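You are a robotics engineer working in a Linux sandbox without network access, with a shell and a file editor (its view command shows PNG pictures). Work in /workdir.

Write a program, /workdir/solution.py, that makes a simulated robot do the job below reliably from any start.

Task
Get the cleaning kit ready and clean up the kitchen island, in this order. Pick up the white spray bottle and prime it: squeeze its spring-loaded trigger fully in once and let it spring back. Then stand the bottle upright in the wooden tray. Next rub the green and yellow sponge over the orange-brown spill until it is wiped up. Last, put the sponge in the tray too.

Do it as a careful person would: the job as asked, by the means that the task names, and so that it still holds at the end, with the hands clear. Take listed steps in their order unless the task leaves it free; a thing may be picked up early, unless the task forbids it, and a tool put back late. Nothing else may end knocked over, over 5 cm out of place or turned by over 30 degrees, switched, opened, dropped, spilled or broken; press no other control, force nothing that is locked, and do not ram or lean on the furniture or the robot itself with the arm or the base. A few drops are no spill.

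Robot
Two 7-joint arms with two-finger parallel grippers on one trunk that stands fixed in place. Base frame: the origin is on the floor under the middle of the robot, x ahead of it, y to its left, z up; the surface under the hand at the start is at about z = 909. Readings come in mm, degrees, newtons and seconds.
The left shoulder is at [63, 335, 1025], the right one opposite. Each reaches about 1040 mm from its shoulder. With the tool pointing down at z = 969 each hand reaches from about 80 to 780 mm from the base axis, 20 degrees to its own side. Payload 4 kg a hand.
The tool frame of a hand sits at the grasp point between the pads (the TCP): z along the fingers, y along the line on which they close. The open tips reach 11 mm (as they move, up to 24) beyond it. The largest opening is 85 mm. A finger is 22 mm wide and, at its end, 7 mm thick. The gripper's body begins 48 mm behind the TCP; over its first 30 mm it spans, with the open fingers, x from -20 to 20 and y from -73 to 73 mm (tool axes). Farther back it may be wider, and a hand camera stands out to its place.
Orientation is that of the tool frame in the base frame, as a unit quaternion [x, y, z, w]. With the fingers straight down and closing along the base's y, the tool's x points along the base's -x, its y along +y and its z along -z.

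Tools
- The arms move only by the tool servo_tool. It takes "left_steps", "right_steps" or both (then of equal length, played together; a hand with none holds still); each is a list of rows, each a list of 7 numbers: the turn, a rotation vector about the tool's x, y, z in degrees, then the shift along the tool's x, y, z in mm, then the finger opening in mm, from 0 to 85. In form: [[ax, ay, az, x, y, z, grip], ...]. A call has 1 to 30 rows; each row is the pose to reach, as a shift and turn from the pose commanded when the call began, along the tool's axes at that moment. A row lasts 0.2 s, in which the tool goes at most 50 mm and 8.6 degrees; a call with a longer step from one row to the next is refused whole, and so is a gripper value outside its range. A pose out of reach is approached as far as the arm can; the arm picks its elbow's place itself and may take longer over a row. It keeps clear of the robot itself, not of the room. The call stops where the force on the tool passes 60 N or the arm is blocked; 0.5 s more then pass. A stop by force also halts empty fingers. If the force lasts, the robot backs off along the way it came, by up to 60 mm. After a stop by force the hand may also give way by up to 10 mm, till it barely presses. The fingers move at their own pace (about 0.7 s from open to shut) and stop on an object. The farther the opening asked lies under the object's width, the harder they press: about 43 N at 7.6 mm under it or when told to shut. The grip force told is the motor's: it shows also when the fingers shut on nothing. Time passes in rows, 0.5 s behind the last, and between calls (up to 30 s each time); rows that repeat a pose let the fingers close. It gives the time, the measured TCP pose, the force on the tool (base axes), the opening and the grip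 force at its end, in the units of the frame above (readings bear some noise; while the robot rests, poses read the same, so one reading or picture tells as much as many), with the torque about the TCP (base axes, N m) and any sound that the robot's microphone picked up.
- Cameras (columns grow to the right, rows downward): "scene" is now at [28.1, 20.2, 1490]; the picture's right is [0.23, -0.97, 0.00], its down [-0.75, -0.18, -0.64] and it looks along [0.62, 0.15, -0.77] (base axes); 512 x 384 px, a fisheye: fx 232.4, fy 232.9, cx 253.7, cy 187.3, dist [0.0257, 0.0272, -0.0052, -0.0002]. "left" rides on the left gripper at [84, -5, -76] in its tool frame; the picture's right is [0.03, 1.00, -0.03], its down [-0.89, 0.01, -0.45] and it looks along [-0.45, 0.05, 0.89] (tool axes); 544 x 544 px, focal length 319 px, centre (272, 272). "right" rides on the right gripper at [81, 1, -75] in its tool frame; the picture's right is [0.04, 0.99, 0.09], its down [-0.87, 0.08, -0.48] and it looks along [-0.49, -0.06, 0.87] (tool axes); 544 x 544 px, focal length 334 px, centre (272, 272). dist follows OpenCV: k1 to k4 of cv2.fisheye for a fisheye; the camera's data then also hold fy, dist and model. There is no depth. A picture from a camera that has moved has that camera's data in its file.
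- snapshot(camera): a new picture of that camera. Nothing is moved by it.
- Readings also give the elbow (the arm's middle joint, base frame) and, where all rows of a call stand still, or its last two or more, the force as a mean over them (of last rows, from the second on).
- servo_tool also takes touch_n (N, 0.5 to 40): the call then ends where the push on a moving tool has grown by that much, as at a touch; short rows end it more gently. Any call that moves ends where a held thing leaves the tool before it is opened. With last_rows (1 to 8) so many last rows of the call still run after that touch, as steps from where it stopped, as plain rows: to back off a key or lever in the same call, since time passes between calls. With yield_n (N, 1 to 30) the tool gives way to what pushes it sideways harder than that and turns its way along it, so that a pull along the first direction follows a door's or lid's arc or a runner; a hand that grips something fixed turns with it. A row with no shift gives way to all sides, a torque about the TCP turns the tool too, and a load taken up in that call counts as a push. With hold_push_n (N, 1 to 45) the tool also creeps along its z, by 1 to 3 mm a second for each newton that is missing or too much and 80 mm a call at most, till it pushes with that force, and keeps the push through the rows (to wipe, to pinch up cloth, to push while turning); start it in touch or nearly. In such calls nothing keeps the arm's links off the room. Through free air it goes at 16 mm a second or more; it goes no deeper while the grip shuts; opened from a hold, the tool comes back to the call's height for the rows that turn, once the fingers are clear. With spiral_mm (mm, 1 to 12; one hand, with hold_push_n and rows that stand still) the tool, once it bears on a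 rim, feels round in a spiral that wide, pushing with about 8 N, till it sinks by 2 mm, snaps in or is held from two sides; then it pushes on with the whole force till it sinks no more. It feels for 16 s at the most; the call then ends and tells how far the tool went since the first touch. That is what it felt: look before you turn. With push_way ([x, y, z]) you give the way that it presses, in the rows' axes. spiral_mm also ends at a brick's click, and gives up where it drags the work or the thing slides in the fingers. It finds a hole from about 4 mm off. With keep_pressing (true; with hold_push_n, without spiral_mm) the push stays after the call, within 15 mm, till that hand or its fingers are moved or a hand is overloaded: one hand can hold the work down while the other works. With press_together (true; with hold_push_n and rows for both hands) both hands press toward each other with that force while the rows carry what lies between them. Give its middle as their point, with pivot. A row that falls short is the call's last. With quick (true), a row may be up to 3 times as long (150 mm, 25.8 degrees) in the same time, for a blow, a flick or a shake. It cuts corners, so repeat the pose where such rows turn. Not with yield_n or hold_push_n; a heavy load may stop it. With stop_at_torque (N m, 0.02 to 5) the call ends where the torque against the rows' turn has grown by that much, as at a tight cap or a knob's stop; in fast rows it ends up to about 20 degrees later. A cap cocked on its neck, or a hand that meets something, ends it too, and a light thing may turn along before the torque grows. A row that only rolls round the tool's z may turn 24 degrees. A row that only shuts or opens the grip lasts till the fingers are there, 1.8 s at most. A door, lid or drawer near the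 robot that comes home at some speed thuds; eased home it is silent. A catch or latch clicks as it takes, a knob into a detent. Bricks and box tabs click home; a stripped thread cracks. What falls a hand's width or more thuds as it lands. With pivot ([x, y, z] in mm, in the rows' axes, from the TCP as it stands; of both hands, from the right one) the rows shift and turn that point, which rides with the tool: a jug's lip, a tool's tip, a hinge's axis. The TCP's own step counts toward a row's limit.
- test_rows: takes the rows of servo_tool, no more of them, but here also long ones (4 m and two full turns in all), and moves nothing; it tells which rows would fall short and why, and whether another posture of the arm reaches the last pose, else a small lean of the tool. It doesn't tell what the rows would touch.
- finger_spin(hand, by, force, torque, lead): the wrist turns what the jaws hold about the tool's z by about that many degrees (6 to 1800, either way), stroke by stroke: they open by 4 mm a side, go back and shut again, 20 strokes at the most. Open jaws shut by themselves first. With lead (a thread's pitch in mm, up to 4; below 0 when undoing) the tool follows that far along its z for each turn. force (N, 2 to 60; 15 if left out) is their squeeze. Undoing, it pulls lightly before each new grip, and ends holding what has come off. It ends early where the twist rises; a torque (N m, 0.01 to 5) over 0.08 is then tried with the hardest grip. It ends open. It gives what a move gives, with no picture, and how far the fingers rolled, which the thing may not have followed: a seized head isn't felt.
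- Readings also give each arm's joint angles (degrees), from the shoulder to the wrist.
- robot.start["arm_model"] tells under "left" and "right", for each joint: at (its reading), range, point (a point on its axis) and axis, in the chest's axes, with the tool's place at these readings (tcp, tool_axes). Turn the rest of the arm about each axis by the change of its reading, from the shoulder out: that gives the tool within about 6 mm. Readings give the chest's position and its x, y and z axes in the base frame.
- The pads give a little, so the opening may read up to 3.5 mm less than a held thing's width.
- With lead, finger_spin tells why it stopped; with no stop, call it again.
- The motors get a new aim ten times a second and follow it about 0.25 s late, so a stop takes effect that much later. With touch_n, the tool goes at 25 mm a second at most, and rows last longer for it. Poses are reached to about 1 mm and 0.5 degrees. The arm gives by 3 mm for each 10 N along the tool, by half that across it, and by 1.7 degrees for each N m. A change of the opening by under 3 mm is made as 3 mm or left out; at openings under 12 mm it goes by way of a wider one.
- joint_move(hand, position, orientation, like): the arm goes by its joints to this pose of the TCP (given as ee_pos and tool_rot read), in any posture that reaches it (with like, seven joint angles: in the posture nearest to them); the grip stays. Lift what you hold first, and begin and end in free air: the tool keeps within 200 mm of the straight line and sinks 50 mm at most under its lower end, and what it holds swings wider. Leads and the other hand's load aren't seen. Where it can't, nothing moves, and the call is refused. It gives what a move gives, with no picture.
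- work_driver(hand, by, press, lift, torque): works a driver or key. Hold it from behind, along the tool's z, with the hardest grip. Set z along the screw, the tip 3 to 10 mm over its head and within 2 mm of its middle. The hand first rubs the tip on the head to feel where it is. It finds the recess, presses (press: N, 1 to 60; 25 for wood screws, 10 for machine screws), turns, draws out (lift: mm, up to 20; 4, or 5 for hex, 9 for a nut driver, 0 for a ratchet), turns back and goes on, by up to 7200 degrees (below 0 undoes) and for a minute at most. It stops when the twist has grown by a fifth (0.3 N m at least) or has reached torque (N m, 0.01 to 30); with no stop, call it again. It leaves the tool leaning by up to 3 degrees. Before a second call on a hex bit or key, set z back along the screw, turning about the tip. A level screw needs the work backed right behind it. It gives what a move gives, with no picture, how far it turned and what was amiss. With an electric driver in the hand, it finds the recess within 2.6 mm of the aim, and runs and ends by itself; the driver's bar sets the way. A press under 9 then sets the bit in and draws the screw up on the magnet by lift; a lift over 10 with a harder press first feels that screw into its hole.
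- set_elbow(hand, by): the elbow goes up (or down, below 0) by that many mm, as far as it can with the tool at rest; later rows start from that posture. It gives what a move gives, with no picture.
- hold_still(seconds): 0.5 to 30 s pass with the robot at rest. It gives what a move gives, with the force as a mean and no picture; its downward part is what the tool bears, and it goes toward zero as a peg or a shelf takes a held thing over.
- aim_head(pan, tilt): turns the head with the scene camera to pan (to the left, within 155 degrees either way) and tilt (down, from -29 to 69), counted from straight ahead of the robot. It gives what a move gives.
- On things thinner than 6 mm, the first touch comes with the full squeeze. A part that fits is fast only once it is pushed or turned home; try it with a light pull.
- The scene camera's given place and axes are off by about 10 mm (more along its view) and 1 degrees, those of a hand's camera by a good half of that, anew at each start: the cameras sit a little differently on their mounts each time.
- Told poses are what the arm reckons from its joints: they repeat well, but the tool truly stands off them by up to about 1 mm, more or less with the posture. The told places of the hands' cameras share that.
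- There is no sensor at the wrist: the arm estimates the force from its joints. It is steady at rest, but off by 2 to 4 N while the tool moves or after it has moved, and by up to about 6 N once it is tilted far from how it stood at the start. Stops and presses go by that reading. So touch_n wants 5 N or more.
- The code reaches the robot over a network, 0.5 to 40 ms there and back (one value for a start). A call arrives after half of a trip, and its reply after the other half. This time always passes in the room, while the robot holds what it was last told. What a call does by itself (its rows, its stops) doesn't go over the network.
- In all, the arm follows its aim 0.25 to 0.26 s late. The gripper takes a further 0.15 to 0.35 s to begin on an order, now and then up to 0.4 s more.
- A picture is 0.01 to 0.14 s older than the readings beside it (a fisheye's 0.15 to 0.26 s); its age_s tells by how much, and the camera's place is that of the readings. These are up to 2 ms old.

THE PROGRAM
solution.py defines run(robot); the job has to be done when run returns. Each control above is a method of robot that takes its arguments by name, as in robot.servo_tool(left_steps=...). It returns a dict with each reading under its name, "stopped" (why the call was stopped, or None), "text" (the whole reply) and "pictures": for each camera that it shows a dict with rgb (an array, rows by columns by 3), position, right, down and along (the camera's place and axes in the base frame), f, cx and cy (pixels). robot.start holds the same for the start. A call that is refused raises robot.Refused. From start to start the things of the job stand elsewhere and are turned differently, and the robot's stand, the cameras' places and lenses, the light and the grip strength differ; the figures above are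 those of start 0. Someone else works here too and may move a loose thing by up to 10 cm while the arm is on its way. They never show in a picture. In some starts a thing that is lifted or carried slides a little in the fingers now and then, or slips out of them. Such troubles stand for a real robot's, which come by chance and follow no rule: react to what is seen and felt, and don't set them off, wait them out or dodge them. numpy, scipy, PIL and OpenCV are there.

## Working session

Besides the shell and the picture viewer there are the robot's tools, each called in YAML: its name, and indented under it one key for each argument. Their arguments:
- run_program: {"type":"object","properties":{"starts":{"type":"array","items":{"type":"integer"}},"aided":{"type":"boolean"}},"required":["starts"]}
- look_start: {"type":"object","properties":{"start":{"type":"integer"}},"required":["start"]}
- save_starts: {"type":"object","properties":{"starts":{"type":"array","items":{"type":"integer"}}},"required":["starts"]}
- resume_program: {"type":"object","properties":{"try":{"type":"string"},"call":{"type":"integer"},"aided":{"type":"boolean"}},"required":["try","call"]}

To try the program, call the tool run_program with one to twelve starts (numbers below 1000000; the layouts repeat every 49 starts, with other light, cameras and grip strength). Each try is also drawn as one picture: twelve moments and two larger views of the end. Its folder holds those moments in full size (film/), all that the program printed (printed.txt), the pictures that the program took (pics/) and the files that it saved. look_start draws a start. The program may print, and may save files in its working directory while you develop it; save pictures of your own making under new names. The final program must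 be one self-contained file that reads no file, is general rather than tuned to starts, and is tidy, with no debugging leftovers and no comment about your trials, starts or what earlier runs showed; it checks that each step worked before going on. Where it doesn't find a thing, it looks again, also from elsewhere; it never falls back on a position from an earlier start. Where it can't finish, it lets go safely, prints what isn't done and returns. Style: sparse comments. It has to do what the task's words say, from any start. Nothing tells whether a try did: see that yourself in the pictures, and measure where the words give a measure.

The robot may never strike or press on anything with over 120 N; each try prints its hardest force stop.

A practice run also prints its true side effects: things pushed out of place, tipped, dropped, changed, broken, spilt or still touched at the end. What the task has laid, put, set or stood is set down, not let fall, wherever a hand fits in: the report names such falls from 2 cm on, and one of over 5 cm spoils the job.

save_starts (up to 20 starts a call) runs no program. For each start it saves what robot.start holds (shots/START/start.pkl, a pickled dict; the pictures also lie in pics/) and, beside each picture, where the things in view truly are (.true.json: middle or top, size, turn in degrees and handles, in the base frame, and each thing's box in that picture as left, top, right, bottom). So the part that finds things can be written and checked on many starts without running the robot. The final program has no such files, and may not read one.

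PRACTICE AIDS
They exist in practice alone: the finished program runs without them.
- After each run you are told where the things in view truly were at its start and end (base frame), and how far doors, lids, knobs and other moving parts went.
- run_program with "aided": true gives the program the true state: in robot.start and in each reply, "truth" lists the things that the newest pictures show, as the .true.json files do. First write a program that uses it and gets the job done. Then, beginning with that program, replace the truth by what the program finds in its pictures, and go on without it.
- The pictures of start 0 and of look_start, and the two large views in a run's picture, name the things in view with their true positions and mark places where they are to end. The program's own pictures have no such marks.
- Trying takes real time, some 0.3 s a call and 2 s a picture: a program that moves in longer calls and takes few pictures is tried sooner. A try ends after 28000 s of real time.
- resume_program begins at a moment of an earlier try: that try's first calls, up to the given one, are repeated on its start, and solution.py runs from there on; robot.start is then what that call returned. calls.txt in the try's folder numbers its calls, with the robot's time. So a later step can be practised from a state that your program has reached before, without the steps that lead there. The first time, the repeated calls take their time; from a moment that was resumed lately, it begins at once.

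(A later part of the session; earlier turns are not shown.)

```bash
cd /workdir && cat src/g_plan.py
```

```text
# ---------------------------------------------------------------- choosing grasps and places

CARRY_HEIGHT = 88.0


def backed(T, by, up=0.0):
    return shifted(T @ pose((0, 0, -by)), up * UP)


def tilt(T):
    return np.degrees(np.arccos(np.clip(T[2, 2], -1, 1)))


def placements(spots, yaws):
    T = np.tile(np.eye(4), (len(spots), len(yaws), 1, 1))
    T[..., :3, :3], T[..., :3, 3] = rot_z(np.asarray(yaws, float)), np.asarray(spots)[:, None]
    return T.reshape(-1, 4, 4)


def least(count, index, cost):
    best = np.full(count, np.inf)
    np.minimum.at(best, index, cost)
    return best


def ranked(cost, limit):
    return [k for k in np.argsort(cost)[:limit] if np.isfinite(cost[k])]


@dataclass
class Grasp:
    """A way to take a thing; the poses are the tool's, in the thing's frame."""
    T: np.ndarray
    approach: list
    opening: float
    widths: tuple
    cost: float


def body_grasps():
    grasps = []
    for yaw, height, cost in ((180.0, 80, 0), (0.0, 62, 60)):
        for pitch in (14.0, 24.0):
            T = pose(rot_z(yaw) @ [-10, 0, height], hand_axes(yaw, pitch))
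            grasps.append(Grasp(T, [backed(T, 115, 85), backed(T, 70)], 85, (48, 64), cost + 2 * pitch))
    return grasps


def neck_grasps(pitches=(4.0, 14.0)):
    """From any side on which the trigger isn't in a finger's way."""
    grasps = []
    for yaw in (0, *range(70, 291, 10)):
        for pitch in pitches:
            T = pose(rot_z(float(yaw)) @ [-8, 0, 189], hand_axes(float(yaw), pitch))
            grasps.append(Grasp(T, [backed(T, 125, 10), backed(T, 55 if yaw else 75, -3), backed(T, 0, -3)], 56,
                                (20, 40), 2 * pitch + 40 * (abs(yaw - 180) > 85)))
    return grasps


def trigger_pinch(yaw, x=-14.5):
    """One pad before the trigger, the other behind the collar and under the head's spur."""
    return pose(rot_z(yaw) @ [-6, 0, 0] + [x, 0, 209], hand_axes(yaw, 0.0))


def sponge_grasps():
    grasps = []
    for yaw in (0.0, 180.0):
        for pitch in (90.0, 78.0, 66.0, 56.0, 46.0):
            axes = hand_axes(yaw, pitch)
            T = pose([0, 0, 10 + 8 * axes[2, 0]] - tip_reach(45) * axes[:, 2] + 10 * axes[:, 2] * [1, 1, 0], axes)
            grasps.append(Grasp(T, [backed(T, 60, 70), shifted(T, 38 * UP)], 85, (25, 66), (90 - pitch) ** 2 / 10))
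    return grasps


def ways_to_take(world, name, grasps, sides=SIDES):
    """Yields side, grasp, the posture at the thing and the posture to begin from, easiest first."""
    thing, found = getattr(world, name), []
    for side in sides:
        alone = world.posed(OTHER[side], Rig.PARKED)
        q, index, strain = alone.options(side, [thing @ g.T for g in grasps], name, swivels=(0, 25, -20))
        found += [(s + grasps[k].cost, side, grasps[k], posture) for posture, k, s in zip(q, index, strain)]
    for _, side, grasp, q in sorted(found, key=lambda item: item[0]):
        alone = world.posed(OTHER[side], Rig.PARKED)
        begin = alone.rehearse(side, q, [thing @ T for T in [grasp.T] + grasp.approach[::-1]], name)
        if begin is not None and alone.clearance(side, begin)[0] > 8:
            yield side, grasp, q, begin


def holding(world, name, side, grasp, q):
    return world.posed(OTHER[side], Rig.PARKED).posed(side, q, holder=side, held=name, grasp=grasp.T)


def aloft(world, T, height=CARRY_HEIGHT):
    return shifted(T, (world.level + height - apply(T, BOTTLE_HULL)[:, 2].min()) * UP)


def carry_path(world, goal):
    """Tool poses that lift the held bottle, take it over `goal` and stand it upright on the way."""
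    tools = between(world.bottle @ world.grasp, goal @ world.grasp, 120, 20)
    bottles = [world.bottle] + [T @ inv(world.grasp) for T in tools]
    return [aloft(world, T) @ world.grasp for T in bottles]


def carried(world, goal):
    """The world once the held bottle hangs over `goal`, or None if the arm can't take it there."""
    side, path = world.holder, carry_path(world, goal)
    q = world.rehearse(side, world.joints[side], [world.bottle @ world.grasp, path[0]], "bottle")
    q = q if q is None else world.rehearse(side, q, path)
    return None if q is None else world.posed(side, q, bottle=aloft(world, goal))


def withdrawal(T):
    return [backed(T, 75), backed(T, 115, 60)]


def first_to_stand_on(world, goals, cost):
    """The cheapest goal pose at which the holder can stand the bottle down and draw back."""
    side = world.holder
    _, index, strain = world.options(side, goals @ world.grasp, "bottle")
    spin = abs(wrap(heading((goals @ world.grasp)[:, :3, 1]) - heading((world.bottle @ world.grasp)[:3, 1])))
    cost = cost + least(len(goals), index, strain) + 0.3 * spin
    for _ in range(14):
        for k in ranked(cost, 1):
            after, tool = carried(world, goals[k]), goals[k] @ world.grasp
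            path = after and [after.bottle @ world.grasp, tool] + withdrawal(tool)
            if after and after.rehearse(side, after.joints[side], path, "bottle") is not None:
                return goals[k], cost[k]
            cost[(norm(goals[:, :3, 3] - goals[k, :3, 3]) < 70) & (goals[:, :3, 0] @ goals[k, :3, 0] > 0.95)] = np.inf
    return None, np.inf


def bottle_place_in_tray(world):
    """Well inside the walls, and leaving the part nearest to the wiping hand free for the sponge."""
    goals = placements(world.tray_spots(75), np.arange(0, 360, 15))
    foot = np.einsum("nij,pj->npi", goals[:, :3, :3], ring(*BODY[1], 12)) + goals[:, None, :3, 3]
    margin = -world.tray.outside(foot).max(1)
    spots = world.tray_spots(75)
    for_sponge = spots[norm(spots - world.arms["right"].shoulder * [1, 0.5, 1]).argmin()]
    apart = norm(goals[:, :3, 3] - for_sponge)
    fit = (margin > 36) & (apart > 110)
    cost = 3 * np.maximum(62 - margin, 0) + 1.2 * np.maximum(230 - apart, 0)
    return first_to_stand_on(world, goals[fit], cost[fit])[0]


def priming_place(world):
    """Where to hold the bottle so that the other hand gets at the trigger: the bottle's pose and the pinch's side."""
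    holder, helper = world.holder, OTHER[world.holder]
    facing = np.arange(-15, 106, 15) * -SIDES[holder] - heading(world.grasp[:3, 2])
    goals = placements(world.bare_spots(60, "bottle") + CARRY_HEIGHT * UP, facing)
    pinch_yaw = float(np.round(heading(world.grasp[:3, 2]) / 180) * 180 + 90 * SIDES[holder])
    pinch = trigger_pinch(pinch_yaw)
    cost = 0.12 * norm(goals[:, :3, 3] - world.bottle[:3, 3]) + 0.05 * norm(goals[:, :3, 3] - world.tray.centre)
    cost += 0.4 * abs(wrap(heading(goals[:, :3, 0]) - heading(world.bottle[:3, 0])))
    for side, tool in ((holder, world.grasp), (helper, pinch), (helper, backed(pinch, 120))):
        q, index = world.arms[side].postures(goals @ tool)
        cost += least(len(goals), index, world.strain(side, q))
    for k in ranked(cost, 90)[::3]:
        after = carried(world, goals[k])
        if after and pinch_posture(after, pinch_yaw, -2.0) is not None:
            return after, pinch_yaw
    return None, None


def pinch_posture(world, pinch_yaw, gap):
    helper, pinch = OTHER[world.holder], world.bottle @ trigger_pinch(pinch_yaw)
    postures, _, strain = world.options(helper, [pinch], "bottle", gap, swivels=(0, 25))
    for q in postures[np.argsort(strain)]:
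        begin = world.rehearse(helper, q, [pinch, backed(pinch, 120, 15)], "bottle", gap)
        if begin is not None:
            return begin
    return None


def handy_place(world, holder):
    """Where to stand the held bottle so that `holder` can take it by its body."""
    grasp = body_grasps()[0]
    goals = placements(world.bare_spots(95, "bottle"), np.arange(0, 360, 15))
    off_line = abs(wrap(heading(-goals[:, :3, 0]) + 40 * SIDES[holder]))
    cost = 0.3 * norm(goals[:, :2, 3] - (650, 0)) + 0.1 * norm(goals[:, :3, 3] - world.bottle[:3, 3]) + 0.8 * off_line
    goals, cost = goals[np.argsort(cost)[:1500]], np.sort(cost)[:1500]
    later = replace(world, holder=None, bottle=None).posed(OTHER[holder], Rig.PARKED)
    extra = 0
    for T in (grasp.T, grasp.approach[0]):
        _, index, strain = later.options(holder, goals @ T, gap=5)
        extra = extra + least(len(goals), index, strain)
    return first_to_stand_on(world, goals, cost + np.minimum(extra, 400))


def nearest_hand(world, point):
    return min(SIDES, key=lambda side: norm(point - world.arms[side].shoulder))


def tray_hand(world):
    return nearest_hand(world, world.tray.centre)


def righting(world):
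    """Tool poses that raise a lying bottle about the edge of its foot, and the world after them."""
    side, T = world.holder, world.bottle
    foot = apply(T, ring(*BODY[0]))
    pivot, axis = foot[foot[:, 2].argmin()], unit(np.cross(T[:3, 2], UP)) * tilt(T)
    for spin in sorted(np.arange(-180.0, 181, 30), key=abs):
        bottles = [pose(pivot, rot_z(spin * s) @ turn(axis * s)) @ shifted(T, -pivot) for s in np.linspace(0, 1, 16)]
        path = [B @ world.grasp for B in bottles]
        q = world.rehearse(side, world.joints[side], path, "bottle")
        if q is not None:
            return path[1:], world.posed(side, q, bottle=bottles[-1])
    return None, None


def hauling(world):
    """Tool poses that slide the held bottle nearer until the arm can lift it, and the world after them."""
    side, T = world.holder, world.bottle
    inward = unit((world.arms[side].shoulder - T[:3, 3]) * [1, 1, 0])
    for length, swerve in itertools.product(np.arange(20.0, 221, 20), (0.0, -35.0, 35.0)):
        goal = shifted(T, rot_z(swerve) @ inward * length + 3 * UP)
        foot = apply(goal, ring(*BODY[1]))
        if abs(world.tray.outside(foot) + 8).min() < 16 or world.ground(goal[:3, 3]) != world.ground(T[:3, 3]):
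            continue
        if world.sponge is not None and Patch(world.sponge, SPONGE[:2]).outside(foot).min() < 8:
            continue
        q = world.rehearse(side, world.joints[side], [T @ world.grasp, goal @ world.grasp], "bottle")
        if q is not None and world.overload(side, q)[0] < -0.3:
            return [goal @ world.grasp], world.posed(side, q, bottle=goal)
    return None, None


def before_lifting(world):
    """What has to be done with the held bottle before it can be carried, if anything."""
    if tilt(world.bottle) > 45:
        return righting
    return hauling if world.overload(world.holder, world.joints[world.holder])[0] > 0.3 else None


def ready_to_lift(world):
    while world and before_lifting(world):
        world = before_lifting(world)(world)[1]
    return world


def plan_bottle(world, primed):
    """A grasp that serves all the way to the tray, or else one to stand the bottle at a handier place."""
    direct = body_grasps() + (neck_grasps() if primed else [])
    for side, grasp, q, begin in itertools.islice(ways_to_take(world, "bottle", direct), 8 * (tilt(world.bottle) < 10)):
        after = ready_to_lift(holding(world, "bottle", side, grasp, q))
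        after = after if primed or not after else priming_place(after)[0]
        if after and bottle_place_in_tray(after) is not None:
            return side, grasp, begin
    plans = []
    for side, grasp, q, begin in ways_to_take(world, "bottle", neck_grasps()):
        if any(side == p[1] and abs(begin - p[3]).max() < 25 for p in plans):
            continue
        taken = holding(world, "bottle", side, grasp, q)
        after = ready_to_lift(taken)
        cost = handy_place(after, tray_hand(world))[1] if after else np.inf
        plans.append((cost + grasp.cost + taken.strain(side, q)[0] + 100 * (after is not taken), side, grasp, begin))
        if len(plans) >= (8 if min(p[0] for p in plans) < 500 else 20):
            break
    if not plans or not np.isfinite(min(p[0] for p in plans)):
        raise Trouble("no way to take the bottle")
    return min(plans, key=lambda p: p[0])[1:]


def wipe_strokes(sponge, stain):
    """Sponge poses that rub to and fro over the stained points, lane by lane."""
    local = apply(inv(sponge), stain)[:, :2]
    low, high = local.min(0), local.max(0)
    middle, half = (low + high) / 2, (high - low) / 2
    side = max(half[0] - 22, 8)
    lanes = np.linspace(-side, side, int(np.ceil(2 * side / 30)) + 1)
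    stops = [(x, way * (half[1] + 18)) for x in lanes for way in (-1, 1, -1)]
    return [sponge @ pose((*(middle + stop), 0)) for stop in stops]


def wiping_pose(world):
    """The held sponge's pose on the spill, the posture over its first stroke, and the strain of it."""
    side = world.holder
    goals = placements([[*world.spill.mean(0)[:2], world.level]], np.arange(0, 360, 15))
    postures, index, strain = world.options(side, goals @ world.grasp, "sponge")
    for k in ranked(strain + 0.15 * abs(postures - world.joints[side]).max(1), 16):
        strokes = wipe_strokes(goals[index[k]], world.spill)
        backwards = [goals[index[k]], shifted(strokes[-1], 70 * UP), *strokes[::-1], shifted(strokes[0], 70 * UP)]
        begin = world.rehearse(side, postures[k], [T @ world.grasp for T in backwards], "sponge")
        if begin is not None:
            return goals[index[k]], begin, strain[k]
    return None, None, np.inf


def first_to_lay_on(world, goals, cost):
    """The cheapest goal pose at which the holder can lay the sponge down, the posture over it, and the cost."""
    side = world.holder
    world = replace(world, openings={**world.openings, side: 78.0})
    postures, index, strain = world.options(side, goals @ world.grasp, "sponge", gap=3)
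    cost = cost[index] + strain + 0.1 * abs(postures - world.joints[side]).max(1)
    if world.bottle is not None and len(postures):
        centres, radii = world.balls(side, postures)
        gap = (box_distance(apply(inv(world.bottle), centres), (-55, -29, 0), (55, 29, 270)) - radii).min(1)
        cost += 4 * np.maximum(50 - gap, 0)
    for k in ranked(cost, 30):
        tool = goals[index[k]] @ world.grasp
        begin = world.rehearse(side, postures[k], [tool, shifted(tool, 95 * UP)], "sponge")
        if begin is not None:
            return goals[index[k]], begin, cost[k]
    return None, None, np.inf


def sponge_place_in_tray(world):
    goals = placements(world.tray_spots(60), heading(world.tray.T[:3, 0]) + np.arange(0, 360, 15))
    rim = np.einsum("nij,pj->npi", goals[:, :3, :3], box_corners((-45, 0, 45), (-32, 32), (0,))) + goals[:, None, :3, 3]
    margin = -world.tray.outside(rim).max(1)
    apart = box_distance(apply(inv(world.bottle), rim), *BOTTLE_BOXES[0]).min(1)
    fit = (margin > 29) & (apart > 25)
    return first_to_lay_on(world, goals[fit], (4 * np.maximum(55 - margin, 0) + np.maximum(70 - apart, 0))[fit])


def sponge_relay(world, side):
    """A place on the worktop from which `side` can take the sponge with ease."""
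    goals = placements(world.bare_spots(85, "sponge"), np.arange(0, 360, 20))
    later = replace(world, holder=None, sponge=None).posed(OTHER[side], Rig.PARKED)
    cost = np.full(len(goals), np.inf)
    for flip in (0.0, 180.0):
        total = 0
        for grasp in sponge_grasps()[1:4:2]:
            _, index, strain = later.options(side, goals @ pose(rotation=rot_z(flip)) @ grasp.T, gap=3)
            total = total + least(len(goals), index, strain) / 2
        cost = np.minimum(cost, total)
    fit = np.isfinite(cost)
    return first_to_lay_on(world, goals[fit], (cost + 0.1 * norm(goals[:, :3, 3] - world.sponge[:3, 3]))[fit])


def plan_sponge(world, wiped):
    """The grasp that does most of what is left without laying the sponge down in between."""
    plans = []
    for side, grasp, q, begin in ways_to_take(world, "sponge", sponge_grasps()):
        if any(side == p[1] and grasp.cost == p[2].cost for p in plans):
            continue
        after = holding(world, "sponge", side, grasp, q)
        cost = grasp.cost + world.strain(side, q)[0] + min(sponge_place_in_tray(after)[2], 2000 if wiped else 500)
        plans.append((cost + (0 if wiped else min(wiping_pose(after)[2], 1200)), side, grasp, begin))
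    if not plans:
        raise Trouble("no way to take the sponge")
    return min(plans, key=lambda p: p[0])[1:]


def is_free(world, T):
    """Whether the held thing would rest flat and clear of the others there."""
    foot = apply(T, box_corners((-53, 0, 53), (-30, 0, 30), (0,)))
    other = world.sponge if world.held == "bottle" else world.bottle
    return (world.worktop.outside(foot).max() < -20 and abs(world.tray.outside(foot) + 8).min() > 20
            and (other is None or Patch(other, (106, 60)).outside(foot).min() > 15))


def resting_place(world):
    """The nearest free place for the held thing; for the sponge also the posture over it, if that is elsewhere."""
    T = getattr(world, world.held)
    under = pose([*T[:2, 3], world.ground(T[:3, 3])], rot_z(heading(T[:3, 0])))
    if tilt(T) > 45 and world.held == "bottle":
        return aloft(world, T, under[2, 3] - world.level), None
    if is_free(world, under) and world.held == "bottle":
        return under, None
    goals = placements(world.bare_spots(75, world.held), heading(T[:3, 0]) + np.arange(-90, 91, 30))
    cost = norm(goals[:, :3, 3] - T[:3, 3])
    if world.held == "sponge":
        goal, begin, _ = first_to_lay_on(world, goals, cost)
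    else:
        goal, begin = first_to_stand_on(world, goals, cost)[0], None
    if goal is None and world.worktop.outside(T[:3, 3]) > -60:
        raise Trouble(f"no safe place for the {world.held}")
    return under if goal is None else goal, begin
```

```bash
cd /workdir && cat src/h_eyes.py src/f_rig.py
```

```text
# ---------------------------------------------------------------- looking

class Eyes(Rig):
    GOOD_FIT = 0.52

    def __init__(self, robot):
        super().__init__(robot)
        self.correction, self.white = {}, {}
        self.level_spread = 12.0
        self.tray_watch = None
        self.ahead = 0.6 * robot.start["head pan, tilt"][0]

    def snap(self, camera):
        world, picture = self.world, self.call("snapshot", camera=camera)["pictures"][camera]
        if camera in SIDES:
            view = View(picture, self.correction.get(camera, np.eye(4)), self.tool(camera), world.openings[camera])
        else:
            view = View(picture)
        circle = ring(0, 1, 1, 12) @ view.T[:3, :3].T
        for side in set(SIDES) - {camera}:
            centres, radii = world.balls(side, world.joints[side], loaded=False)
            for centre, radius in zip(centres[0], radii):
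                if (centre - view.eye) @ view.T[:3, 2] > 20:
                    view.hide(centre + radius * circle)
        if world.worktop is None:
            bare = box_corners(np.arange(450, 1100, 35), np.arange(-500, 500, 35), (world.level,)) @ rot_z(-self.ahead)
        else:
            bare = world.worktop.grid(30, world.level, 60)
        if world.tray is not None:
            bare = bare[world.tray.outside(bare) > 50]
        white, before = view.commonest_colour(bare), self.white.get(camera)
        if white is not None and (before is None or np.ptp(np.log(white / before)) < 0.06):
            self.white[camera] = white
        view.balance(self.white.get(camera, np.median(view.rgb, (0, 1))))
        dev_view(self, camera, view)  #DEV
        return view

    def head_view(self, pan, down=45.0):
        self.call("aim_head", pan=float(pan), tilt=down)
        return self.snap("scene")

    def look_at(self, sides, target, distance, pitches, raised=5.0, aside=0):
        """Brings a hand's camera to where it sees `target`, `raised` degrees above the picture's middle."""
        world, choices = self.world, []
        for side in sides:
            alone = world if world.holder else world.posed(OTHER[side], self.PARKED)
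            out = heading(target - world.arms[side].shoulder)
            goals, costs = [], []
            for swerve, pitch, farther in itertools.product(range(-60, 61, 20), pitches, (1, 1.2, 1.5, 2)):
                line = hand_axes(out + swerve, float(pitch))[:, 2]
                camera = pose(target - distance * farther * line, hand_axes(out + swerve, pitch + raised) @ rot_z(90.0))
                goals.append(camera @ inv(self.mount[side]))
                costs.append(abs(swerve - aside) * (2 if aside else 0.5) + 3 * abs(pitch - pitches[0]) + 300 * farther)
            postures, index, strain = alone.options(side, goals, gap=50)
            cost = np.array(costs)[index] + 0.3 * strain + 0.3 * abs(postures - world.joints[side]).max(1)
            choices += [(cost[k], side, postures[k], goals[index[k]]) for k in ranked(cost, 1)]
        if not choices:
            raise Trouble("no place to look from")
        _, side, q, goal = min(choices, key=lambda choice: choice[0])
        if not world.holder:
            self.park(OTHER[side])
        self.travel(side, q, goal)
        if side not in self.correction:
            self.calibrate(side)
        return side, self.snap(side)

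    def calibrate(self, side):
        views = []
        for opening in (25, 60, 85):
            self.jaws(side, opening)
            views.append(self.snap(side))
        correction, agreement = calibrate_on_fingers(views)
        dev_log("calibrated", side, correction[:3, 3], rotvec(correction[:3, :3]), agreement)  #DEV
        if agreement > 0.6:
            self.correction[side] = correction

    def ready_cameras(self, target):
        for side, aside in itertools.product(SIDES, (0, 40, -40)):
            if side not in self.correction:
                self.look_at([side], target, 400, (55, 45, 65, 35), aside=aside)
        if len(self.correction) < 2:
            raise Trouble("a hand's camera doesn't see its fingers")

    def whole_plan(self, view, cell):
        low, high = self.world.worktop.corners.min(0), self.world.worktop.corners.max(0)
        return Plan(view, (*(low + high) / 2, self.world.level), (high - low) / 2 + 120, cell)

    def widen_worktop(self, points):
        if points is not None:
            known = [] if self.world.worktop is None else [self.world.worktop.corners]
            self.world.worktop = Outline(np.vstack(known + [points[:, :2]]))

    def spot_missing(self, view):
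        world = self.world
        if world.worktop is None:
            self.widen_worktop(find_worktop(Plan(view, (700, 0, world.level), (1100, 1800), 6)))
        if world.worktop is None:
            return
        if world.tray is None:
            world.tray = spot_tray(Plan(view, (600, 0, world.level), (900, 1400), 8))
            self.widen_worktop(world.tray and world.tray.rim(-30))
        plan = self.whole_plan(view, 4)
        if world.sponge is None:
            world.sponge = find_sponge(plan, world.worktop)
        if world.bottle is None:
            world.bottle = self.spot_bottle(view)
        if world.spill is None and world.tray is not None:
            world.spill = next(iter(find_spill(plan, self.bare_in(plan, 40), thinnest=30)), None)

    def survey(self, *needed):
        """Rough places of what isn't known: from the head first, then from the hands above the worktop."""
        world = self.world

        def missing(names):
            return [name for name in names if getattr(world, name) is None]

        if not missing(needed):
            return
        for side in SIDES:
            self.park(side)
        for pan in (0, -30, 30):
            if missing(("tray", "bottle", "sponge", "spill")):
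                self.spot_missing(self.head_view(self.ahead + pan))
        for pan in (0, -35, 35):
            if missing(needed) and world.worktop is not None:
                target = rot_z(self.ahead + pan) @ [720, 0, world.level]
                self.spot_missing(self.look_at(SIDES, target, 600, (55, 45, 65), 12.0)[1])
        dev_world(self, "survey")  #DEV
        if missing(needed):
            raise Trouble(f"the {missing(needed)[0]} isn't in sight")

    def outlines(self, margin):
        """Hulls of the bottle and the sponge, grown by a margin."""
        things = ((self.world.sponge, SPONGE_HULL), (self.world.bottle, BOTTLE_HULL))
        return [apply(T, hull + margin * unit(hull - hull.mean(0))) for T, hull in things if T is not None]

    def bare_in(self, plan, margin):
        """Where a plan shows the worktop itself."""
        world, view = self.world, copy.copy(plan.view)
        view.open = view.open.copy()
        for hull in [world.tray.rim(margin / 2, (0, TRAY_TOP))] + self.outlines(margin / 3):
            view.hide(hull)
        return ((plan.draw(view.open) > 0.5) & (world.worktop.outside(plan.points) < -20)
                & (world.tray.outside(plan.points) > margin))

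    def spot_bottle(self, view):
        """Searches a whole picture for the bottle, standing or lying."""
        world = self.world
        teal = cv2.GaussianBlur(view.teal, (0, 0), 5 if view.dist is not None else 15)
        plan = self.whole_plan(view, 10)
        on_top = world.worktop.outside(plan.points) < 40
        best, score = None, self.GOOD_FIT - 0.12
        for heights, guesses in (((60, 220, 235), standing_guesses), ((30, 55), lying_guesses)):
            evidence = sum(np.sqrt(abs(plan.draw(teal, h))) for h in heights) * on_top
            foot = plan.place_of(evidence)
            foot[2] = world.ground(foot)
            T, fit = search_bottle(view, guesses(foot), 150, (30, 30, 3, 0.1, 0.1, 20))
            dev_log("spot", T[:3, 3], fit)  #DEV
            if fit > score:
                best, score = T, fit
            if score > 0.64:
                break
        return best

    def bottle_in(self, view):
        """The best fit of a standing or a lying bottle near its known place."""
        middle = apply(self.world.bottle, BOTTLE_MIDDLE)
        under, fits = np.r_[middle[:2], self.world.ground(middle)], []
        for guesses, rise, lean in ((standing_guesses, 0, 0.1), (lying_guesses, 8, 8)):
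            fits.append(search_bottle(view, guesses(under), 170, (30, 30, self.level_spread + rise, lean, lean, 20)))
            if fits[0][1] > 0.66:
                break
        return max(fits, key=lambda fit: fit[1])

    def study_bottle(self):
        world = self.world
        self.survey("bottle")
        for aside, pitches in ((0, (35, 45, 55, 25)), (40, (45, 35, 55)), (-40, (45, 35, 55))):
            steeper = 25 * (tilt(world.bottle) > 30)
            middle = apply(world.bottle, BOTTLE_MIDDLE)
            side, view = self.look_at(SIDES, middle, 340, np.add(pitches, steeper), aside=aside)
            T, fit = self.bottle_in(view)
            dev_bottle(self, "study", view, T, fit)  #DEV
            if fit > self.GOOD_FIT and side in self.correction:
                world.bottle = T
                if tilt(T) < 5:
                    self.note_level(T[2, 3] - world.ground(T[:3, 3]), 3.0)
                return
        world.bottle = None
        raise Trouble("the bottle isn't where it seemed to be")

    def note_level(self, higher, spread):
        gain = self.level_spread ** 2 / (self.level_spread ** 2 + spread ** 2)
        self.world.level += gain * higher
        self.level_spread = max(self.level_spread * np.sqrt(1 - gain), 2.0)

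    def study_tray(self):
        world = self.world
        self.survey("tray")
        found = None
        for distance, pitches in ((520, (65, 55, 45)), (600, (55, 45, 65))):
            _, view = self.look_at([tray_hand(world)], world.tray.centre, distance, pitches, raised=12.0)
            tray = find_tray(Plan(view, (*world.tray.centre[:2], world.level), 480, 3))
            if tray is not None:
                world.tray = found = tray
                if sample(view.open, view.project(tray.rim(8, (TRAY_WALL,)))).mean() > 0.75:
                    break
        dev_world(self, "tray")  #DEV
        if found is None:
            world.tray = None
            raise Trouble("the tray isn't where it seemed to be")
        self.widen_worktop(found.rim())
        pan = heading(found.centre)
        self.tray_watch = pan, self.tray_from_head(pan, found.T)

    def tray_from_head(self, pan, before):
        view = self.head_view(pan)
        for hull in self.outlines(10):
            view.hide(hull)
        return track_tray(view, Patch(before, self.world.tray.size), self.world.worktop)

    def tray_has_moved(self):
        """Compares with an earlier head picture, so that the head camera's own error drops out."""
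        world, (pan, before) = self.world, self.tray_watch
        now = self.tray_from_head(pan, before)
        dev_log("tray watch", now[:2, 3] - before[:2, 3], float(wrap(heading(now[:3, 0]) - heading(before[:3, 0]))))  #DEV
        dev_load(self)  #DEV
        if alike(now, before, 15, 5):
            return False
        world.tray, self.tray_watch = Patch(now @ inv(before) @ world.tray.T, world.tray.size), (pan, now)
        return True

    def sponge_in(self, view):
        """The sponge near its known place, turned the way that is nearer to its known heading."""
        world = self.world
        at = world.sponge[:3, 3]
        for _ in range(2):
            T = find_sponge(Plan(view, (*at[:2], world.ground(at)), 220, 1.2), world.worktop)
            if T is None:
                return None
            if world.ground(T[:3, 3]) == world.ground(at):
                break
            at = T[:3, 3]
        return T if T[:3, 0] @ world.sponge[:3, 0] > 0 else T @ pose(rotation=rot_z(180.0))

    def study_sponge(self):
        world = self.world
        self.survey("sponge")
        for distance, aside in ((300, 0), (420, 40), (420, -40)):
            _, view = self.look_at(SIDES, world.sponge[:3, 3], distance, (70, 60, 80, 50), 10.0, aside)
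            found = self.sponge_in(view)
            if found is not None:
                world.sponge = found
                dev_world(self, "sponge")  #DEV
                return
        world.sponge = None
        raise Trouble("the sponge isn't where it seemed to be")

    def stain_near(self, sides, area):
        """Stained points of the worktop round these points, from a view that shows all of them."""
        middle = np.r_[area.mean(0)[:2], self.world.level]
        for distance, aside in ((350, 0), (430, 40), (430, -40)):
            _, view = self.look_at(sides, middle, distance, (70, 60, 80, 50), 27.0 if self.world.holder else 12.0, aside)
            plan = Plan(view, middle, 150, 1.5)
            bare = self.bare_in(plan, 16)
            stain = np.vstack([np.zeros((0, 3))] + find_spill(plan, bare, thinnest=4))
            cells = (np.vstack([area, stain]) - plan.points[0, 0])[:, 1::-1] / plan.cell
            shown = sample(np.float32(ndimage.binary_erosion(bare, iterations=2)), cells).mean()
            dev_log("stain", len(stain), float(shown))  #DEV
            if shown > 0.97:
                return stain
        raise Trouble("the place of the spill isn't in full view")

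    def study_spill(self):
        world = self.world
        self.survey("spill")
        rough, world.spill = world.spill, None
        stain = self.stain_near(SIDES, rough.mean(0, keepdims=True))
        if not len(stain):
            raise Trouble("the spill isn't where it seemed to be")
        world.spill = stain


# ---------------------------------------------------------------- moving the robot

class Trouble(Exception):
    """A step didn't work out; the job looks again and goes on from what it finds."""


class Rig:
    PARKED = np.array([-70.0, -10, 0, 80, 0, 75, 0])

    def __init__(self, robot):
        self.robot, self.state = robot, {}
        start = robot.start
        arms = {side: Arm(side, start["arm_model"][side], np.array(start["chest position"])) for side in SIDES}
        self.world = World(arms, {}, {}, NOMINAL_LEVEL)
        self.take_in(start)
        self.grip = {side: 85.0 for side in SIDES}
        self.mount = {side: inv(self.tool(side)) @ View(start["pictures"][side]).T for side in SIDES}

    def take_in(self, reply):
        self.state.update(reply)
        world = self.world
        for side in SIDES:
            world.joints[side] = np.array(self.state[side + "_joint angles"], float)
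            world.openings[side] = float(self.state[side + "_grip_width"])
        if world.holder:
            setattr(world, world.held, self.tool(world.holder) @ inv(world.grasp))
        return reply

    def call(self, control, **arguments):
        try:
            reply = self.take_in(getattr(self.robot, control)(**arguments))
        except self.robot.Refused as refusal:
            raise Trouble(f"{control} was refused: {refusal}") from None
        dev_call(self, control, arguments, reply)  #DEV
        return reply

    def tool(self, side):
        return pose(self.state[side + "_ee_pos"], Rotation.from_quat(self.state[side + "_tool_rot"]).as_matrix())

    def load(self, side):
        return -self.state[side + "_contact_force"][2]

    def play(self, side, poses, grips=None, **settings):
        """One servo row for each pose; gives the reason if the call was stopped."""
        grips = [self.grip[side]] * len(poses) if grips is None else grips
        self.grip[side] = float(grips[-1])
        for k in range(0, len(poses), 30):
            steps = inv(poses[k - 1] if k else self.tool(side)) @ np.array(poses[k:k + 30])
            rows = [[*map(float, [*rotvec(S[:3, :3]), *S[:3, 3], g])] for S, g in zip(steps, grips[k:])]
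            reply = self.call("servo_tool", **{side + "_steps": rows}, **settings)
            if reply["stopped"]:
                return reply["stopped"]
        return None

    def glide(self, side, *goals, step=30.0):
        for path in (goals, goals[-1:]):
            stopped = self.play(side, through([self.tool(side), *path], step, min(step / 4.5, 7)))
            if stopped or not alike(self.tool(side), goals[-1], 20, 6):
                break
            if alike(self.tool(side), goals[-1], 5, 3):
                return
        raise Trouble(f"the {side} hand fell short: {stopped or 'out of reach'}")

    def jaws(self, side, opening):
        self.play(side, [self.tool(side)] * 2, [opening] * 2)
        return self.world.openings[side]

    def swing(self, side, q, goal=None, cuts=4):
        """A straight move of the joints, cut into pieces where it bows too far or is refused."""
        postures = np.linspace(self.world.joints[side], q, 15)
        poses = self.world.arms[side].forward(postures)[0]
        way, end = poses[:, :3, 3], poses[-1] if goal is None else goal
        bow, sink = norm(way - np.linspace(way[0], way[-1], 15)).max(), way[[0, -1], 2].min() - way[:, 2].min()
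        if not cuts or (bow < 160 and sink < 35):
            try:
                reply = self.call("joint_move", hand=side, position=end[:3, 3].tolist(), like=list(map(float, q)),
                                  orientation=Rotation.from_matrix(end[:3, :3]).as_quat().tolist())
            except Trouble:
                if not cuts or abs(q - postures[0]).max() < 25:
                    raise
            else:
                if reply["stopped"]:
                    raise Trouble(f"the {side} arm was stopped: {reply['stopped']}")
                return
        # With the wrist straight a pose doesn't settle the posture, so the cut keeps away from there.
        cut = max(range(3, 12), key=lambda k: min(abs(postures[k, 5]), 20) - abs(k - 7))
        self.swing(side, postures[cut], None, cuts - 1)
        self.swing(side, q, goal, cuts - 1)

    def travel(self, side, q, goal=None):
        if goal is None and abs(q - self.world.joints[side]).max() < 6:
            return
        way, via = self.world.route(side, q), q
        try:
            if way is None:
                raise Trouble(f"no free way for the {side} arm")
            for k, via in enumerate(way[1:], 2):
                self.swing(side, via, goal if k == len(way) else None)
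        except Trouble:
            self.world.shunned += ((side, via),)
            raise

    def park(self, side):
        self.travel(side, self.PARKED)
```

```bash
cd /workdir && cat src/e_world.py src/a_kin.py; cat dev/vw.py dev/mk_layouts.py
```

```text
# ---------------------------------------------------------------- what is where, and where the arms may go

def box_distance(points, low, high):
    over = np.maximum(np.subtract(low, points), points - np.array(high))
    return norm(np.maximum(over, 0)) + np.minimum(over.max(-1), 0)


BOTTLE_BOXES = (((-53, -29, 0), (53, 29, 120)), ((-44, -25, 120), (44, 25, 150)), ((-30, -20, 150), (30, 20, 178)),
                ((-16, -16, 178), (16, 16, 240)), ((-58, -12, 226), (41, 12, 270)), ((-45, -7, 201), (-31, 7, 250)))
WRIST_BALLS = [(0, 0, z, 56) for z in (-310, -265, -220, -178)] + [(56, y, -158, 32) for y in (-25, 25)]
PALM_BALLS = [(0, 0, -130, 44), (0, 0, -100, 42), (84, 0, -90, 32), (60, 0, -115, 25)]
LOAD_BALLS = {"bottle": np.array([(-25, 0, 32, 34), (25, 0, 32, 34), (-25, 0, 85, 34), (25, 0, 85, 34),
                                  (0, 0, 145, 36), (-15, 0, 205, 32), (-35, 0, 250, 28), (20, 0, 245, 26)]),
              "sponge": np.array([(-22, 0, 15, 36), (22, 0, 15, 36)])}
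BOTTLE_MASS, MOST_MOMENT = 0.8, 34.0


@dataclass
class World:
    arms: dict
    joints: dict
    openings: dict
    level: float
    worktop: Outline = None
    tray: Patch = None
    bottle: np.ndarray = None
    sponge: np.ndarray = None
    spill: np.ndarray = None
    holder: str = None
    held: str = None
    grasp: np.ndarray = None  # the holder's tool pose in the held thing's frame
    shunned: tuple = ()  # sides and postures that the robot couldn't get to

    def posed(self, side, q, **changes):
        return replace(self, joints={**self.joints, side: q}, **changes)

    def balls(self, side, q, loaded=True):
        """Spheres that cover the arm; the first eight are the fingers."""
        T, points, _ = self.arms[side].forward(q)
        y, tip = self.openings[side] / 2, tip_reach(self.openings[side])
        finger = ((y + 3, tip - 10, 14), (y + 7, tip - 30, 17), (y + 12, tip - 54, 24), (40, -72, 28))
        local = np.array([(0, s * y, z, r) for y, z, r in finger for s in (1, -1)] + PALM_BALLS + WRIST_BALLS, float)
        if loaded and self.holder == side:
            load = LOAD_BALLS[self.held]
            local = np.vstack([local, np.column_stack([apply(inv(self.grasp), load[:, :3]), load[:, 3]])])
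        hand = np.einsum("nij,sj->nsi", T[:, :3, :3], local[:, :3]) + T[:, None, :3, 3]
        share = np.linspace(0, 1, 7)[None, 1:, None]
        links = [points[:, a, None] * (1 - share) + points[:, a + 2, None] * share for a in (1, 3)]
        return np.concatenate([hand] + links, 1), np.r_[local[:, 3], np.full(12, 62.0)]

    def clearance(self, side, q, near=None):
        """Least gap round the arm in each posture. The fingers may close in on the thing named by `near`."""
        centres, radii = self.balls(side, q, loaded=near is None)
        gaps = {"worktop": centres[..., 2] - self.level + 4,
                "trunk": 3 * box_distance(centres, (-60, -70, 0), (70, 70, 1600)) - 2 * radii}
        others, sizes = self.balls(OTHER[side], self.joints[OTHER[side]], loaded=False)
        gaps["arm"] = (norm(centres[:, :, None] - others) - sizes).min(-1)
        if self.tray is not None:
            out, up = self.tray.outside(centres), centres[..., 2] - self.level
            at_end = abs(apply(inv(self.tray.T), centres)[..., 0]) > self.tray.size[0] / 2 - 20 - radii
            over = up - np.where(at_end, TRAY_TOP, TRAY_WALL + 6)
            gaps["tray"] = np.hypot(np.maximum(abs(out + 7) - 9, 0), np.maximum(over, 0))
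        if self.bottle is not None:
            local = apply(inv(self.bottle), centres)
            gaps["bottle"] = np.min([box_distance(local, *box) for box in BOTTLE_BOXES], 0)
        if self.sponge is not None:
            gaps["sponge"] = box_distance(apply(inv(self.sponge), centres), SPONGE * (-0.5, -0.5, 0),
                                          SPONGE * (0.5, 0.5, 1))
        if self.holder == side:
            gaps.pop(self.held, None)
        if near in gaps:
            gaps[near][:, :10] = np.inf
        return (np.min(list(gaps.values()), 0) - radii).min(1)

    def overload(self, side, q):
        """By how much (N m) the shoulder would be overtaxed: far out it can't hold the full bottle up."""
        return self.arms[side].moment(q, BOTTLE_MASS * (self.holder == side and self.held == "bottle")) - MOST_MOMENT

    def strain(self, side, q):
        """How awkward postures are: near joint limits, stretched, heavily loaded, or with the wrist straight."""
        q = np.atleast_2d(q)
        return (np.maximum(35 - self.arms[side].slack(q), 0) * 3 + np.maximum(25 - abs(q[:, 5]), 0) * 3
                + np.maximum(self.overload(side, q) + 2, 0) * 20 + abs(q[:, [2, 4, 6]]) @ [0.4, 0.1, 0.1])

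    def untried(self, side, q):
        return np.all([abs(q - bad).max(1) > 15 for which, bad in self.shunned if which == side], 0)

    def options(self, side, goals, near=None, gap=0.0, swivels=(0,)):
        """Free postures for the goal poses, the index of each one's goal, and its strain."""
        q, index = self.arms[side].postures(np.array(goals), swivels)
        if len(q):
            free = np.concatenate([self.clearance(side, q[k:k + 500], near) for k in range(0, len(q), 500)]) > gap
            free &= (self.overload(side, q) < 0) & self.untried(side, q)
            q, index = q[free], index[free]
        return q, index, self.strain(side, q)

    def rehearse(self, side, q, poses, near=None, gap=0.0):
        """The posture after straight moves through the poses, or None where the arm can't follow."""
        arm, path = self.arms[side], [np.atleast_2d(q)]
        for goal in through(poses, 35, 7):
            q, reached = arm.follow(path[-1], goal, 2)
            if not reached[0] or arm.slack(q)[0] < 5 or q[0, 3] < 14 or abs(q - path[-1]).max() > 30:
                return None
            path.append(q)
        path = np.vstack(path[1:])
        bearable = near is not None or self.overload(side, path).max() < 0.3
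        return q[0] if bearable and self.untried(side, q) and self.clearance(side, path, near).min() > gap else None

    def route(self, side, goal, scattered=0):
        """Postures that lead to `goal` by straight, collision-free joint moves."""
        arm, start = self.arms[side], self.joints[side]
        raised = [np.r_[q[0], q[1] - lean, q[2], q[3] - fold, q[4:]] for q in (start, goal, (start + goal) / 2)
                  for lean, fold in ((10, 0), (22, 0), (20, -15), (15, 20), (38, 0), (40, -25), (30, 35))]
        tall = [np.r_[a[0], -12, 0, 65, b[4:]] for a in (start, goal) for b in (start, goal)]
        around = [q + change for change in np.random.default_rng(0).normal(0, 14, (scattered, 7)) for q in (start, goal)]
        nodes = np.vstack([start, goal, np.clip(raised + tall + around, arm.low + 8, arm.high - 8)])
        room = self.clearance(side, nodes)
        keep = (room > 25) & (abs(nodes[:, 5]) > 12) & self.untried(side, nodes) | (np.arange(len(nodes)) < 2)
        nodes, room = nodes[keep], room[keep]

        def free(a, b):
            far = abs(nodes[b] - nodes[a]).max()
            share = np.linspace(0, 1, int(far / 2.5) + 3)
            wanted = np.minimum(np.minimum(room[a] + 0.5 * far * share, room[b] + 0.5 * far * (1 - share)) - 3, 22)
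            return np.all(self.clearance(side, nodes[a] + np.outer(share, nodes[b] - nodes[a])) > wanted)

        cost = abs(nodes[:, None] - nodes).max(-1) + 25
        cost[0, 1] += 0 if self.untried(side, goal[None]) else 1000
        queue, settled = [(0.0, 0.0, [0])], set()
        while queue:
            _, spent, way = queue.pop(queue.index(min(queue)))
            last = way[-1]
            if last in settled or (len(way) > 1 and not free(way[-2], last)):
                continue
            if last == 1:
                return nodes[way]
            settled.add(last)
            queue += [(spent + cost[last, k] + cost[k, 1] * (k != 1), spent + cost[last, k], way + [k])
                      for k in range(len(nodes)) if k not in settled]
        return None if scattered else self.route(side, goal, 25)

    def bare_spots(self, radius, ignore):
        """Places on the open worktop with that much room round them."""
        spots = self.worktop.grid(45, self.level, radius + 50)
        room = self.tray.outside(spots)
        for name, outline in (("bottle", LOAD_BALLS["bottle"]), ("sponge", LOAD_BALLS["sponge"])):
            if name != ignore and getattr(self, name) is not None:
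                points = apply(getattr(self, name), outline[:, :3])
                room = np.minimum(room, norm((spots[:, None] - points)[..., :2]).min(1) - 36)
        if self.spill is not None and len(self.spill):
            room = np.minimum(room, norm((spots[:, None] - self.spill[::10])[..., :2]).min(1))
        return spots[(room > radius) & (norm(spots[:, :2]) < 1000)]

    def tray_spots(self, margin):
        spots = self.tray.grid(18)
        spots[:, 2] = self.level + TRAY_FLOOR
        return spots[self.tray.outside(spots) < -margin]

    def ground(self, point):
        in_tray = self.tray is not None and self.tray.outside(point) < -10
        return self.level + TRAY_FLOOR * in_tray
import copy
import itertools
from dataclasses import dataclass, replace

import cv2
import numpy as np
from scipy import ndimage
from scipy.spatial.transform import Rotation

UP = np.array([0.0, 0.0, 1.0])
SIDES = {"left": 1, "right": -1}
OTHER = {"left": "right", "right": "left"}
NOMINAL_LEVEL = 909.0  # first guess at the worktop's height; the cameras refine it


# ---------------------------------------------------------------- geometry

def unit(v):
    v = np.asarray(v, float)
    return v / np.maximum(np.linalg.norm(v, axis=-1, keepdims=True), 1e-9)


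def norm(v):
    return np.linalg.norm(v, axis=-1)


def wrap(angle, period=360.0):
    return (angle + period / 2) % period - period / 2


def turn(rotvec):
    return Rotation.from_rotvec(rotvec, degrees=True).as_matrix()


def rotvec(matrix):
    return Rotation.from_matrix(matrix).as_rotvec(degrees=True)


def rot_z(angle):
    return turn(np.multiply.outer(angle, UP))


def rot_y(angle):
    return turn(np.multiply.outer(angle, [0.0, 1.0, 0.0]))


def heading(v):
    return np.degrees(np.arctan2(v[..., 1], v[..., 0]))


def pose(position=(0, 0, 0), rotation=None):
    T = np.eye(4)
    T[:3, 3] = position
    if rotation is not None:
        T[:3, :3] = rotation
    return T


def inv(T):
    return np.linalg.inv(T)


def apply(T, points):
    return np.asarray(points, float) @ T[:3, :3].T + T[:3, 3]


def shifted(T, by):
    return pose(by) @ T


def alike(A, B, shift, spin):
    return norm(A[:3, 3] - B[:3, 3]) < shift and norm(rotvec(A[:3, :3].T @ B[:3, :3])) < spin


def hand_axes(yaw, pitch):
    """Fingers pointing along `yaw`, `pitch` degrees down; jaws level, camera on top."""
    return rot_z(yaw) @ rot_y(90.0 + pitch) @ rot_z(180.0)


def between(A, B, step=30.0, step_deg=6.0):
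    shift, spin = B[:3, 3] - A[:3, 3], rotvec(A[:3, :3].T @ B[:3, :3])
    n = max(1, int(np.ceil(max(norm(shift) / step, norm(spin) / step_deg))))
    return [pose(A[:3, 3] + shift * k / n, A[:3, :3] @ turn(spin * k / n)) for k in range(1, n + 1)]


def through(poses, step=30.0, step_deg=6.0):
    return [T for A, B in zip(poses, poses[1:]) for T in between(A, B, step, step_deg)]


# ---------------------------------------------------------------- arm kinematics

class Arm:
    UPPER, FORE, HAND = 420.8, 314.4, 309.5

    def __init__(self, side, model, chest):
        self.sign = SIDES[side]
        self.at = np.array(model["at"])
        self.low, self.high = np.array(model["range"]).T
        self.points = np.array(model["point"]) + chest
        self.axes = unit(model["axis"])
        self.cross = np.array([np.cross(np.eye(3), a) for a in self.axes])
        self.tcp = np.array(model["tcp"]) + chest
        self.tool = Rotation.from_matrix(np.array(model["tool_axes"]).T).as_matrix()
        self.shoulder = np.array([*self.points[0, :2], self.points[1, 2]])

    def forward(self, q):
        """Tool poses, joint points and joint axes for a batch of postures."""
        change = np.radians(np.atleast_2d(q) - self.at)
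        n = len(change)
        R, t = np.tile(np.eye(3), (n, 1, 1)), np.zeros((n, 3))
        points, axes = np.empty((n, 7, 3)), np.empty((n, 7, 3))
        for j, K in enumerate(self.cross):
            points[:, j], axes[:, j] = R @ self.points[j] + t, R @ self.axes[j]
            a = change[:, j, None, None]
            R = R @ (np.eye(3) + np.sin(a) * K + (1 - np.cos(a)) * (K @ K))
            t = points[:, j] - R @ self.points[j]
        T = np.tile(np.eye(4), (n, 1, 1))
        T[:, :3, :3], T[:, :3, 3] = R @ self.tool, R @ self.tcp + t
        return T, points, axes

    def follow(self, q, goals, rounds=3):
        """Least joint motion from q toward the goal poses; also tells which were reached."""
        q = np.array(np.atleast_2d(q), float)
        for k in range(rounds + 1):
            T, points, axes = self.forward(q)
            spin = np.radians(rotvec(goals[..., :3, :3] @ T[:, :3, :3].transpose(0, 2, 1)))
            miss = np.hstack([(goals[..., :3, 3] - T[:, :3, 3]) / 300, spin])
            if k == rounds:
                return q, norm(miss) < 0.01
            J = np.concatenate([np.cross(axes, T[:, None, :3, 3] - points) / 300, axes], 2)
            gram = J.transpose(0, 2, 1) @ J + 1e-3 * np.eye(6)
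            q += np.degrees(J @ np.linalg.solve(gram, miss[..., None]))[..., 0]

    def postures(self, goals, swivels=(0,), margin=6.0):
        """Elbow-up postures for a batch of tool poses, with the index of the pose each one reaches."""
        goals = np.reshape(goals, (-1, 4, 4))
        span = goals[:, :3, 3] - self.HAND * goals[:, :3, 2] - self.shoulder
        near = np.flatnonzero((norm(span) > 250) & (norm(span) < self.UPPER + self.FORE - 8))
        if not len(near):
            return np.zeros((0, 7)), near
        index, swivel, flip = (a.ravel() for a in np.meshgrid(near, swivels, (1, -1)))
        span, d = span[index], norm(span[index])
        bend = np.degrees(np.arccos((d ** 2 - self.UPPER ** 2 - self.FORE ** 2) / (2 * self.UPPER * self.FORE)))
        lift = np.degrees(np.arccos((d ** 2 + self.UPPER ** 2 - self.FORE ** 2) / (2 * self.UPPER * d)))
        lean = np.degrees(np.arccos(span[:, 2] / d)) - lift
        upper = turn(unit(span) * -self.sign * swivel[:, None]) @ rot_z(heading(span)) @ rot_y(lean)
        a1, a2, a3 = self.euler(upper, np.where(lean < 0, -1, 1))
        a1, a3 = np.where(swivel == 0, heading(span), a1), np.where(swivel == 0, 0, a3)
        rest = (upper @ rot_y(bend)).transpose(0, 2, 1) @ goals[index, :3, :3] @ rot_z(180.0)
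        a5, a6, a7 = self.euler(rest, flip)
        s = self.sign
        q, reached = self.follow(np.column_stack([-s * a1, a2, s * a3, bend, s * a5, a6, s * a7]), goals[index])
        good = reached & (self.slack(q) > margin)
        return q[good], index[good]

    @staticmethod
    def euler(R, flip):
        return (np.degrees(np.arctan2(flip * R[:, 1, 2], flip * R[:, 0, 2])),
                np.degrees(flip * np.arccos(np.clip(R[:, 2, 2], -1, 1))),
                np.degrees(np.arctan2(flip * R[:, 2, 1], -flip * R[:, 2, 0])))

    def moment(self, q, load):
        """Roughly what the shoulder bears (N m) with that many kg in the hand."""
        T, points, axes = self.forward(q)
        lumps = np.stack([points[:, 3], points[:, 5], T[:, :3, 3]], 1) - points[:, 1, None]
        return 0.00981 * abs(np.cross(np.array([2.0, 2.0, 1.05 + load]) @ lumps, axes[:, 1])[:, 2])

    def slack(self, q):
        return np.minimum(q - self.low, self.high - q).min(-1)
exec(open('/workdir/dev/common.py').read())
def load(run):
    vs=pickle.load(open(f'/workdir/runs/{run}/views.pkl','rb'))
    for d in vs: d['run']=run
    return vs
def view_of(d):
    p=dict(d['picture'],rgb=cv2.imdecode(d['picture']['rgb'],1))
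    v=View(p,d['corr'],d['tool'],d['opening'])
    v.open=np.unpackbits(d['open'])[:v.open.size].reshape(v.open.shape).astype('f4')
    v.balance(d['white'] if d['white'] is not None else np.median(v.rgb,(0,1)));return v
_S=pickle.load(open('/workdir/shots/0/start.pkl','rb'))
ARMS={s:Arm(s,_S['arm_model'][s],np.array(_S['chest position'])) for s in SIDES}
def world_of(d):
    w=dict(d['world'])
    w['tray']=w['tray'] and Patch(*w['tray']);t=w['worktop']
    w['worktop']=None if t is None else Outline(Patch(*t).grid(20) if isinstance(t,tuple) else t)
    return World(ARMS,**w)
exec(open('/workdir/dev/vw.py').read())
import re
L={}
for f in sorted(glob.glob('/workdir/runs/0*/views.pkl')):
    run=f.split('/')[3]
    if int(run[:3])<9: continue
    vs=load(run);k=int(re.search(r'start(\d+)',run)[1])%49
    if len(vs)<25: continue
    first=lambda n:next((d['truth'][n] for d in vs if n in d['truth']),None)
    b=first('spray bottle')
    sp=[d for d in vs if d['world']['held']=='sponge' and d['world']['spill'] is not None]
    if not sp or not b: continue
    w=sp[0]['world']
    L[k]=dict(level=w['level'],worktop=w['worktop'],tray=w['tray'],sponge=w['sponge'],spill=w['spill'],bottle=pose([*b['centre'][:2],w['level']],rot_z(b['yaw'])))
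pickle.dump(L,open('/workdir/dev/layouts.pkl','wb'));print(len(L),sorted(set(range(49))-set(L)))
for n,f in (('bottle',lambda l:l['bottle'][:2,3]),('sponge',lambda l:l['sponge'][:2,3]),('tray',lambda l:l['tray'][0][:2,3]),('spill',lambda l:l['spill'].mean(0)[:2])):
    P=np.array([f(l) for k,l in L.items() if k!=5]);print(n,P.min(0),P.max(0),P.mean(0),P.std(0))
print('b-s',sorted(int(norm((l['bottle']-l['sponge'])[:2,3])) for l in L.values())[:6],'s-sp',sorted(int(norm(l['spill'].mean(0)[:2]-l['sponge'][:2,3])) for l in L.values())[:6],'b-sp',sorted(int(norm(l['spill'].mean(0)[:2]-l['bottle'][:2,3])) for l in L.values())[:6])
for n in ('bottle','sponge'): print(n,'tray',sorted(int(Patch(*l['tray']).outside(l[n][:3,3])) for l in L.values())[:6])
```

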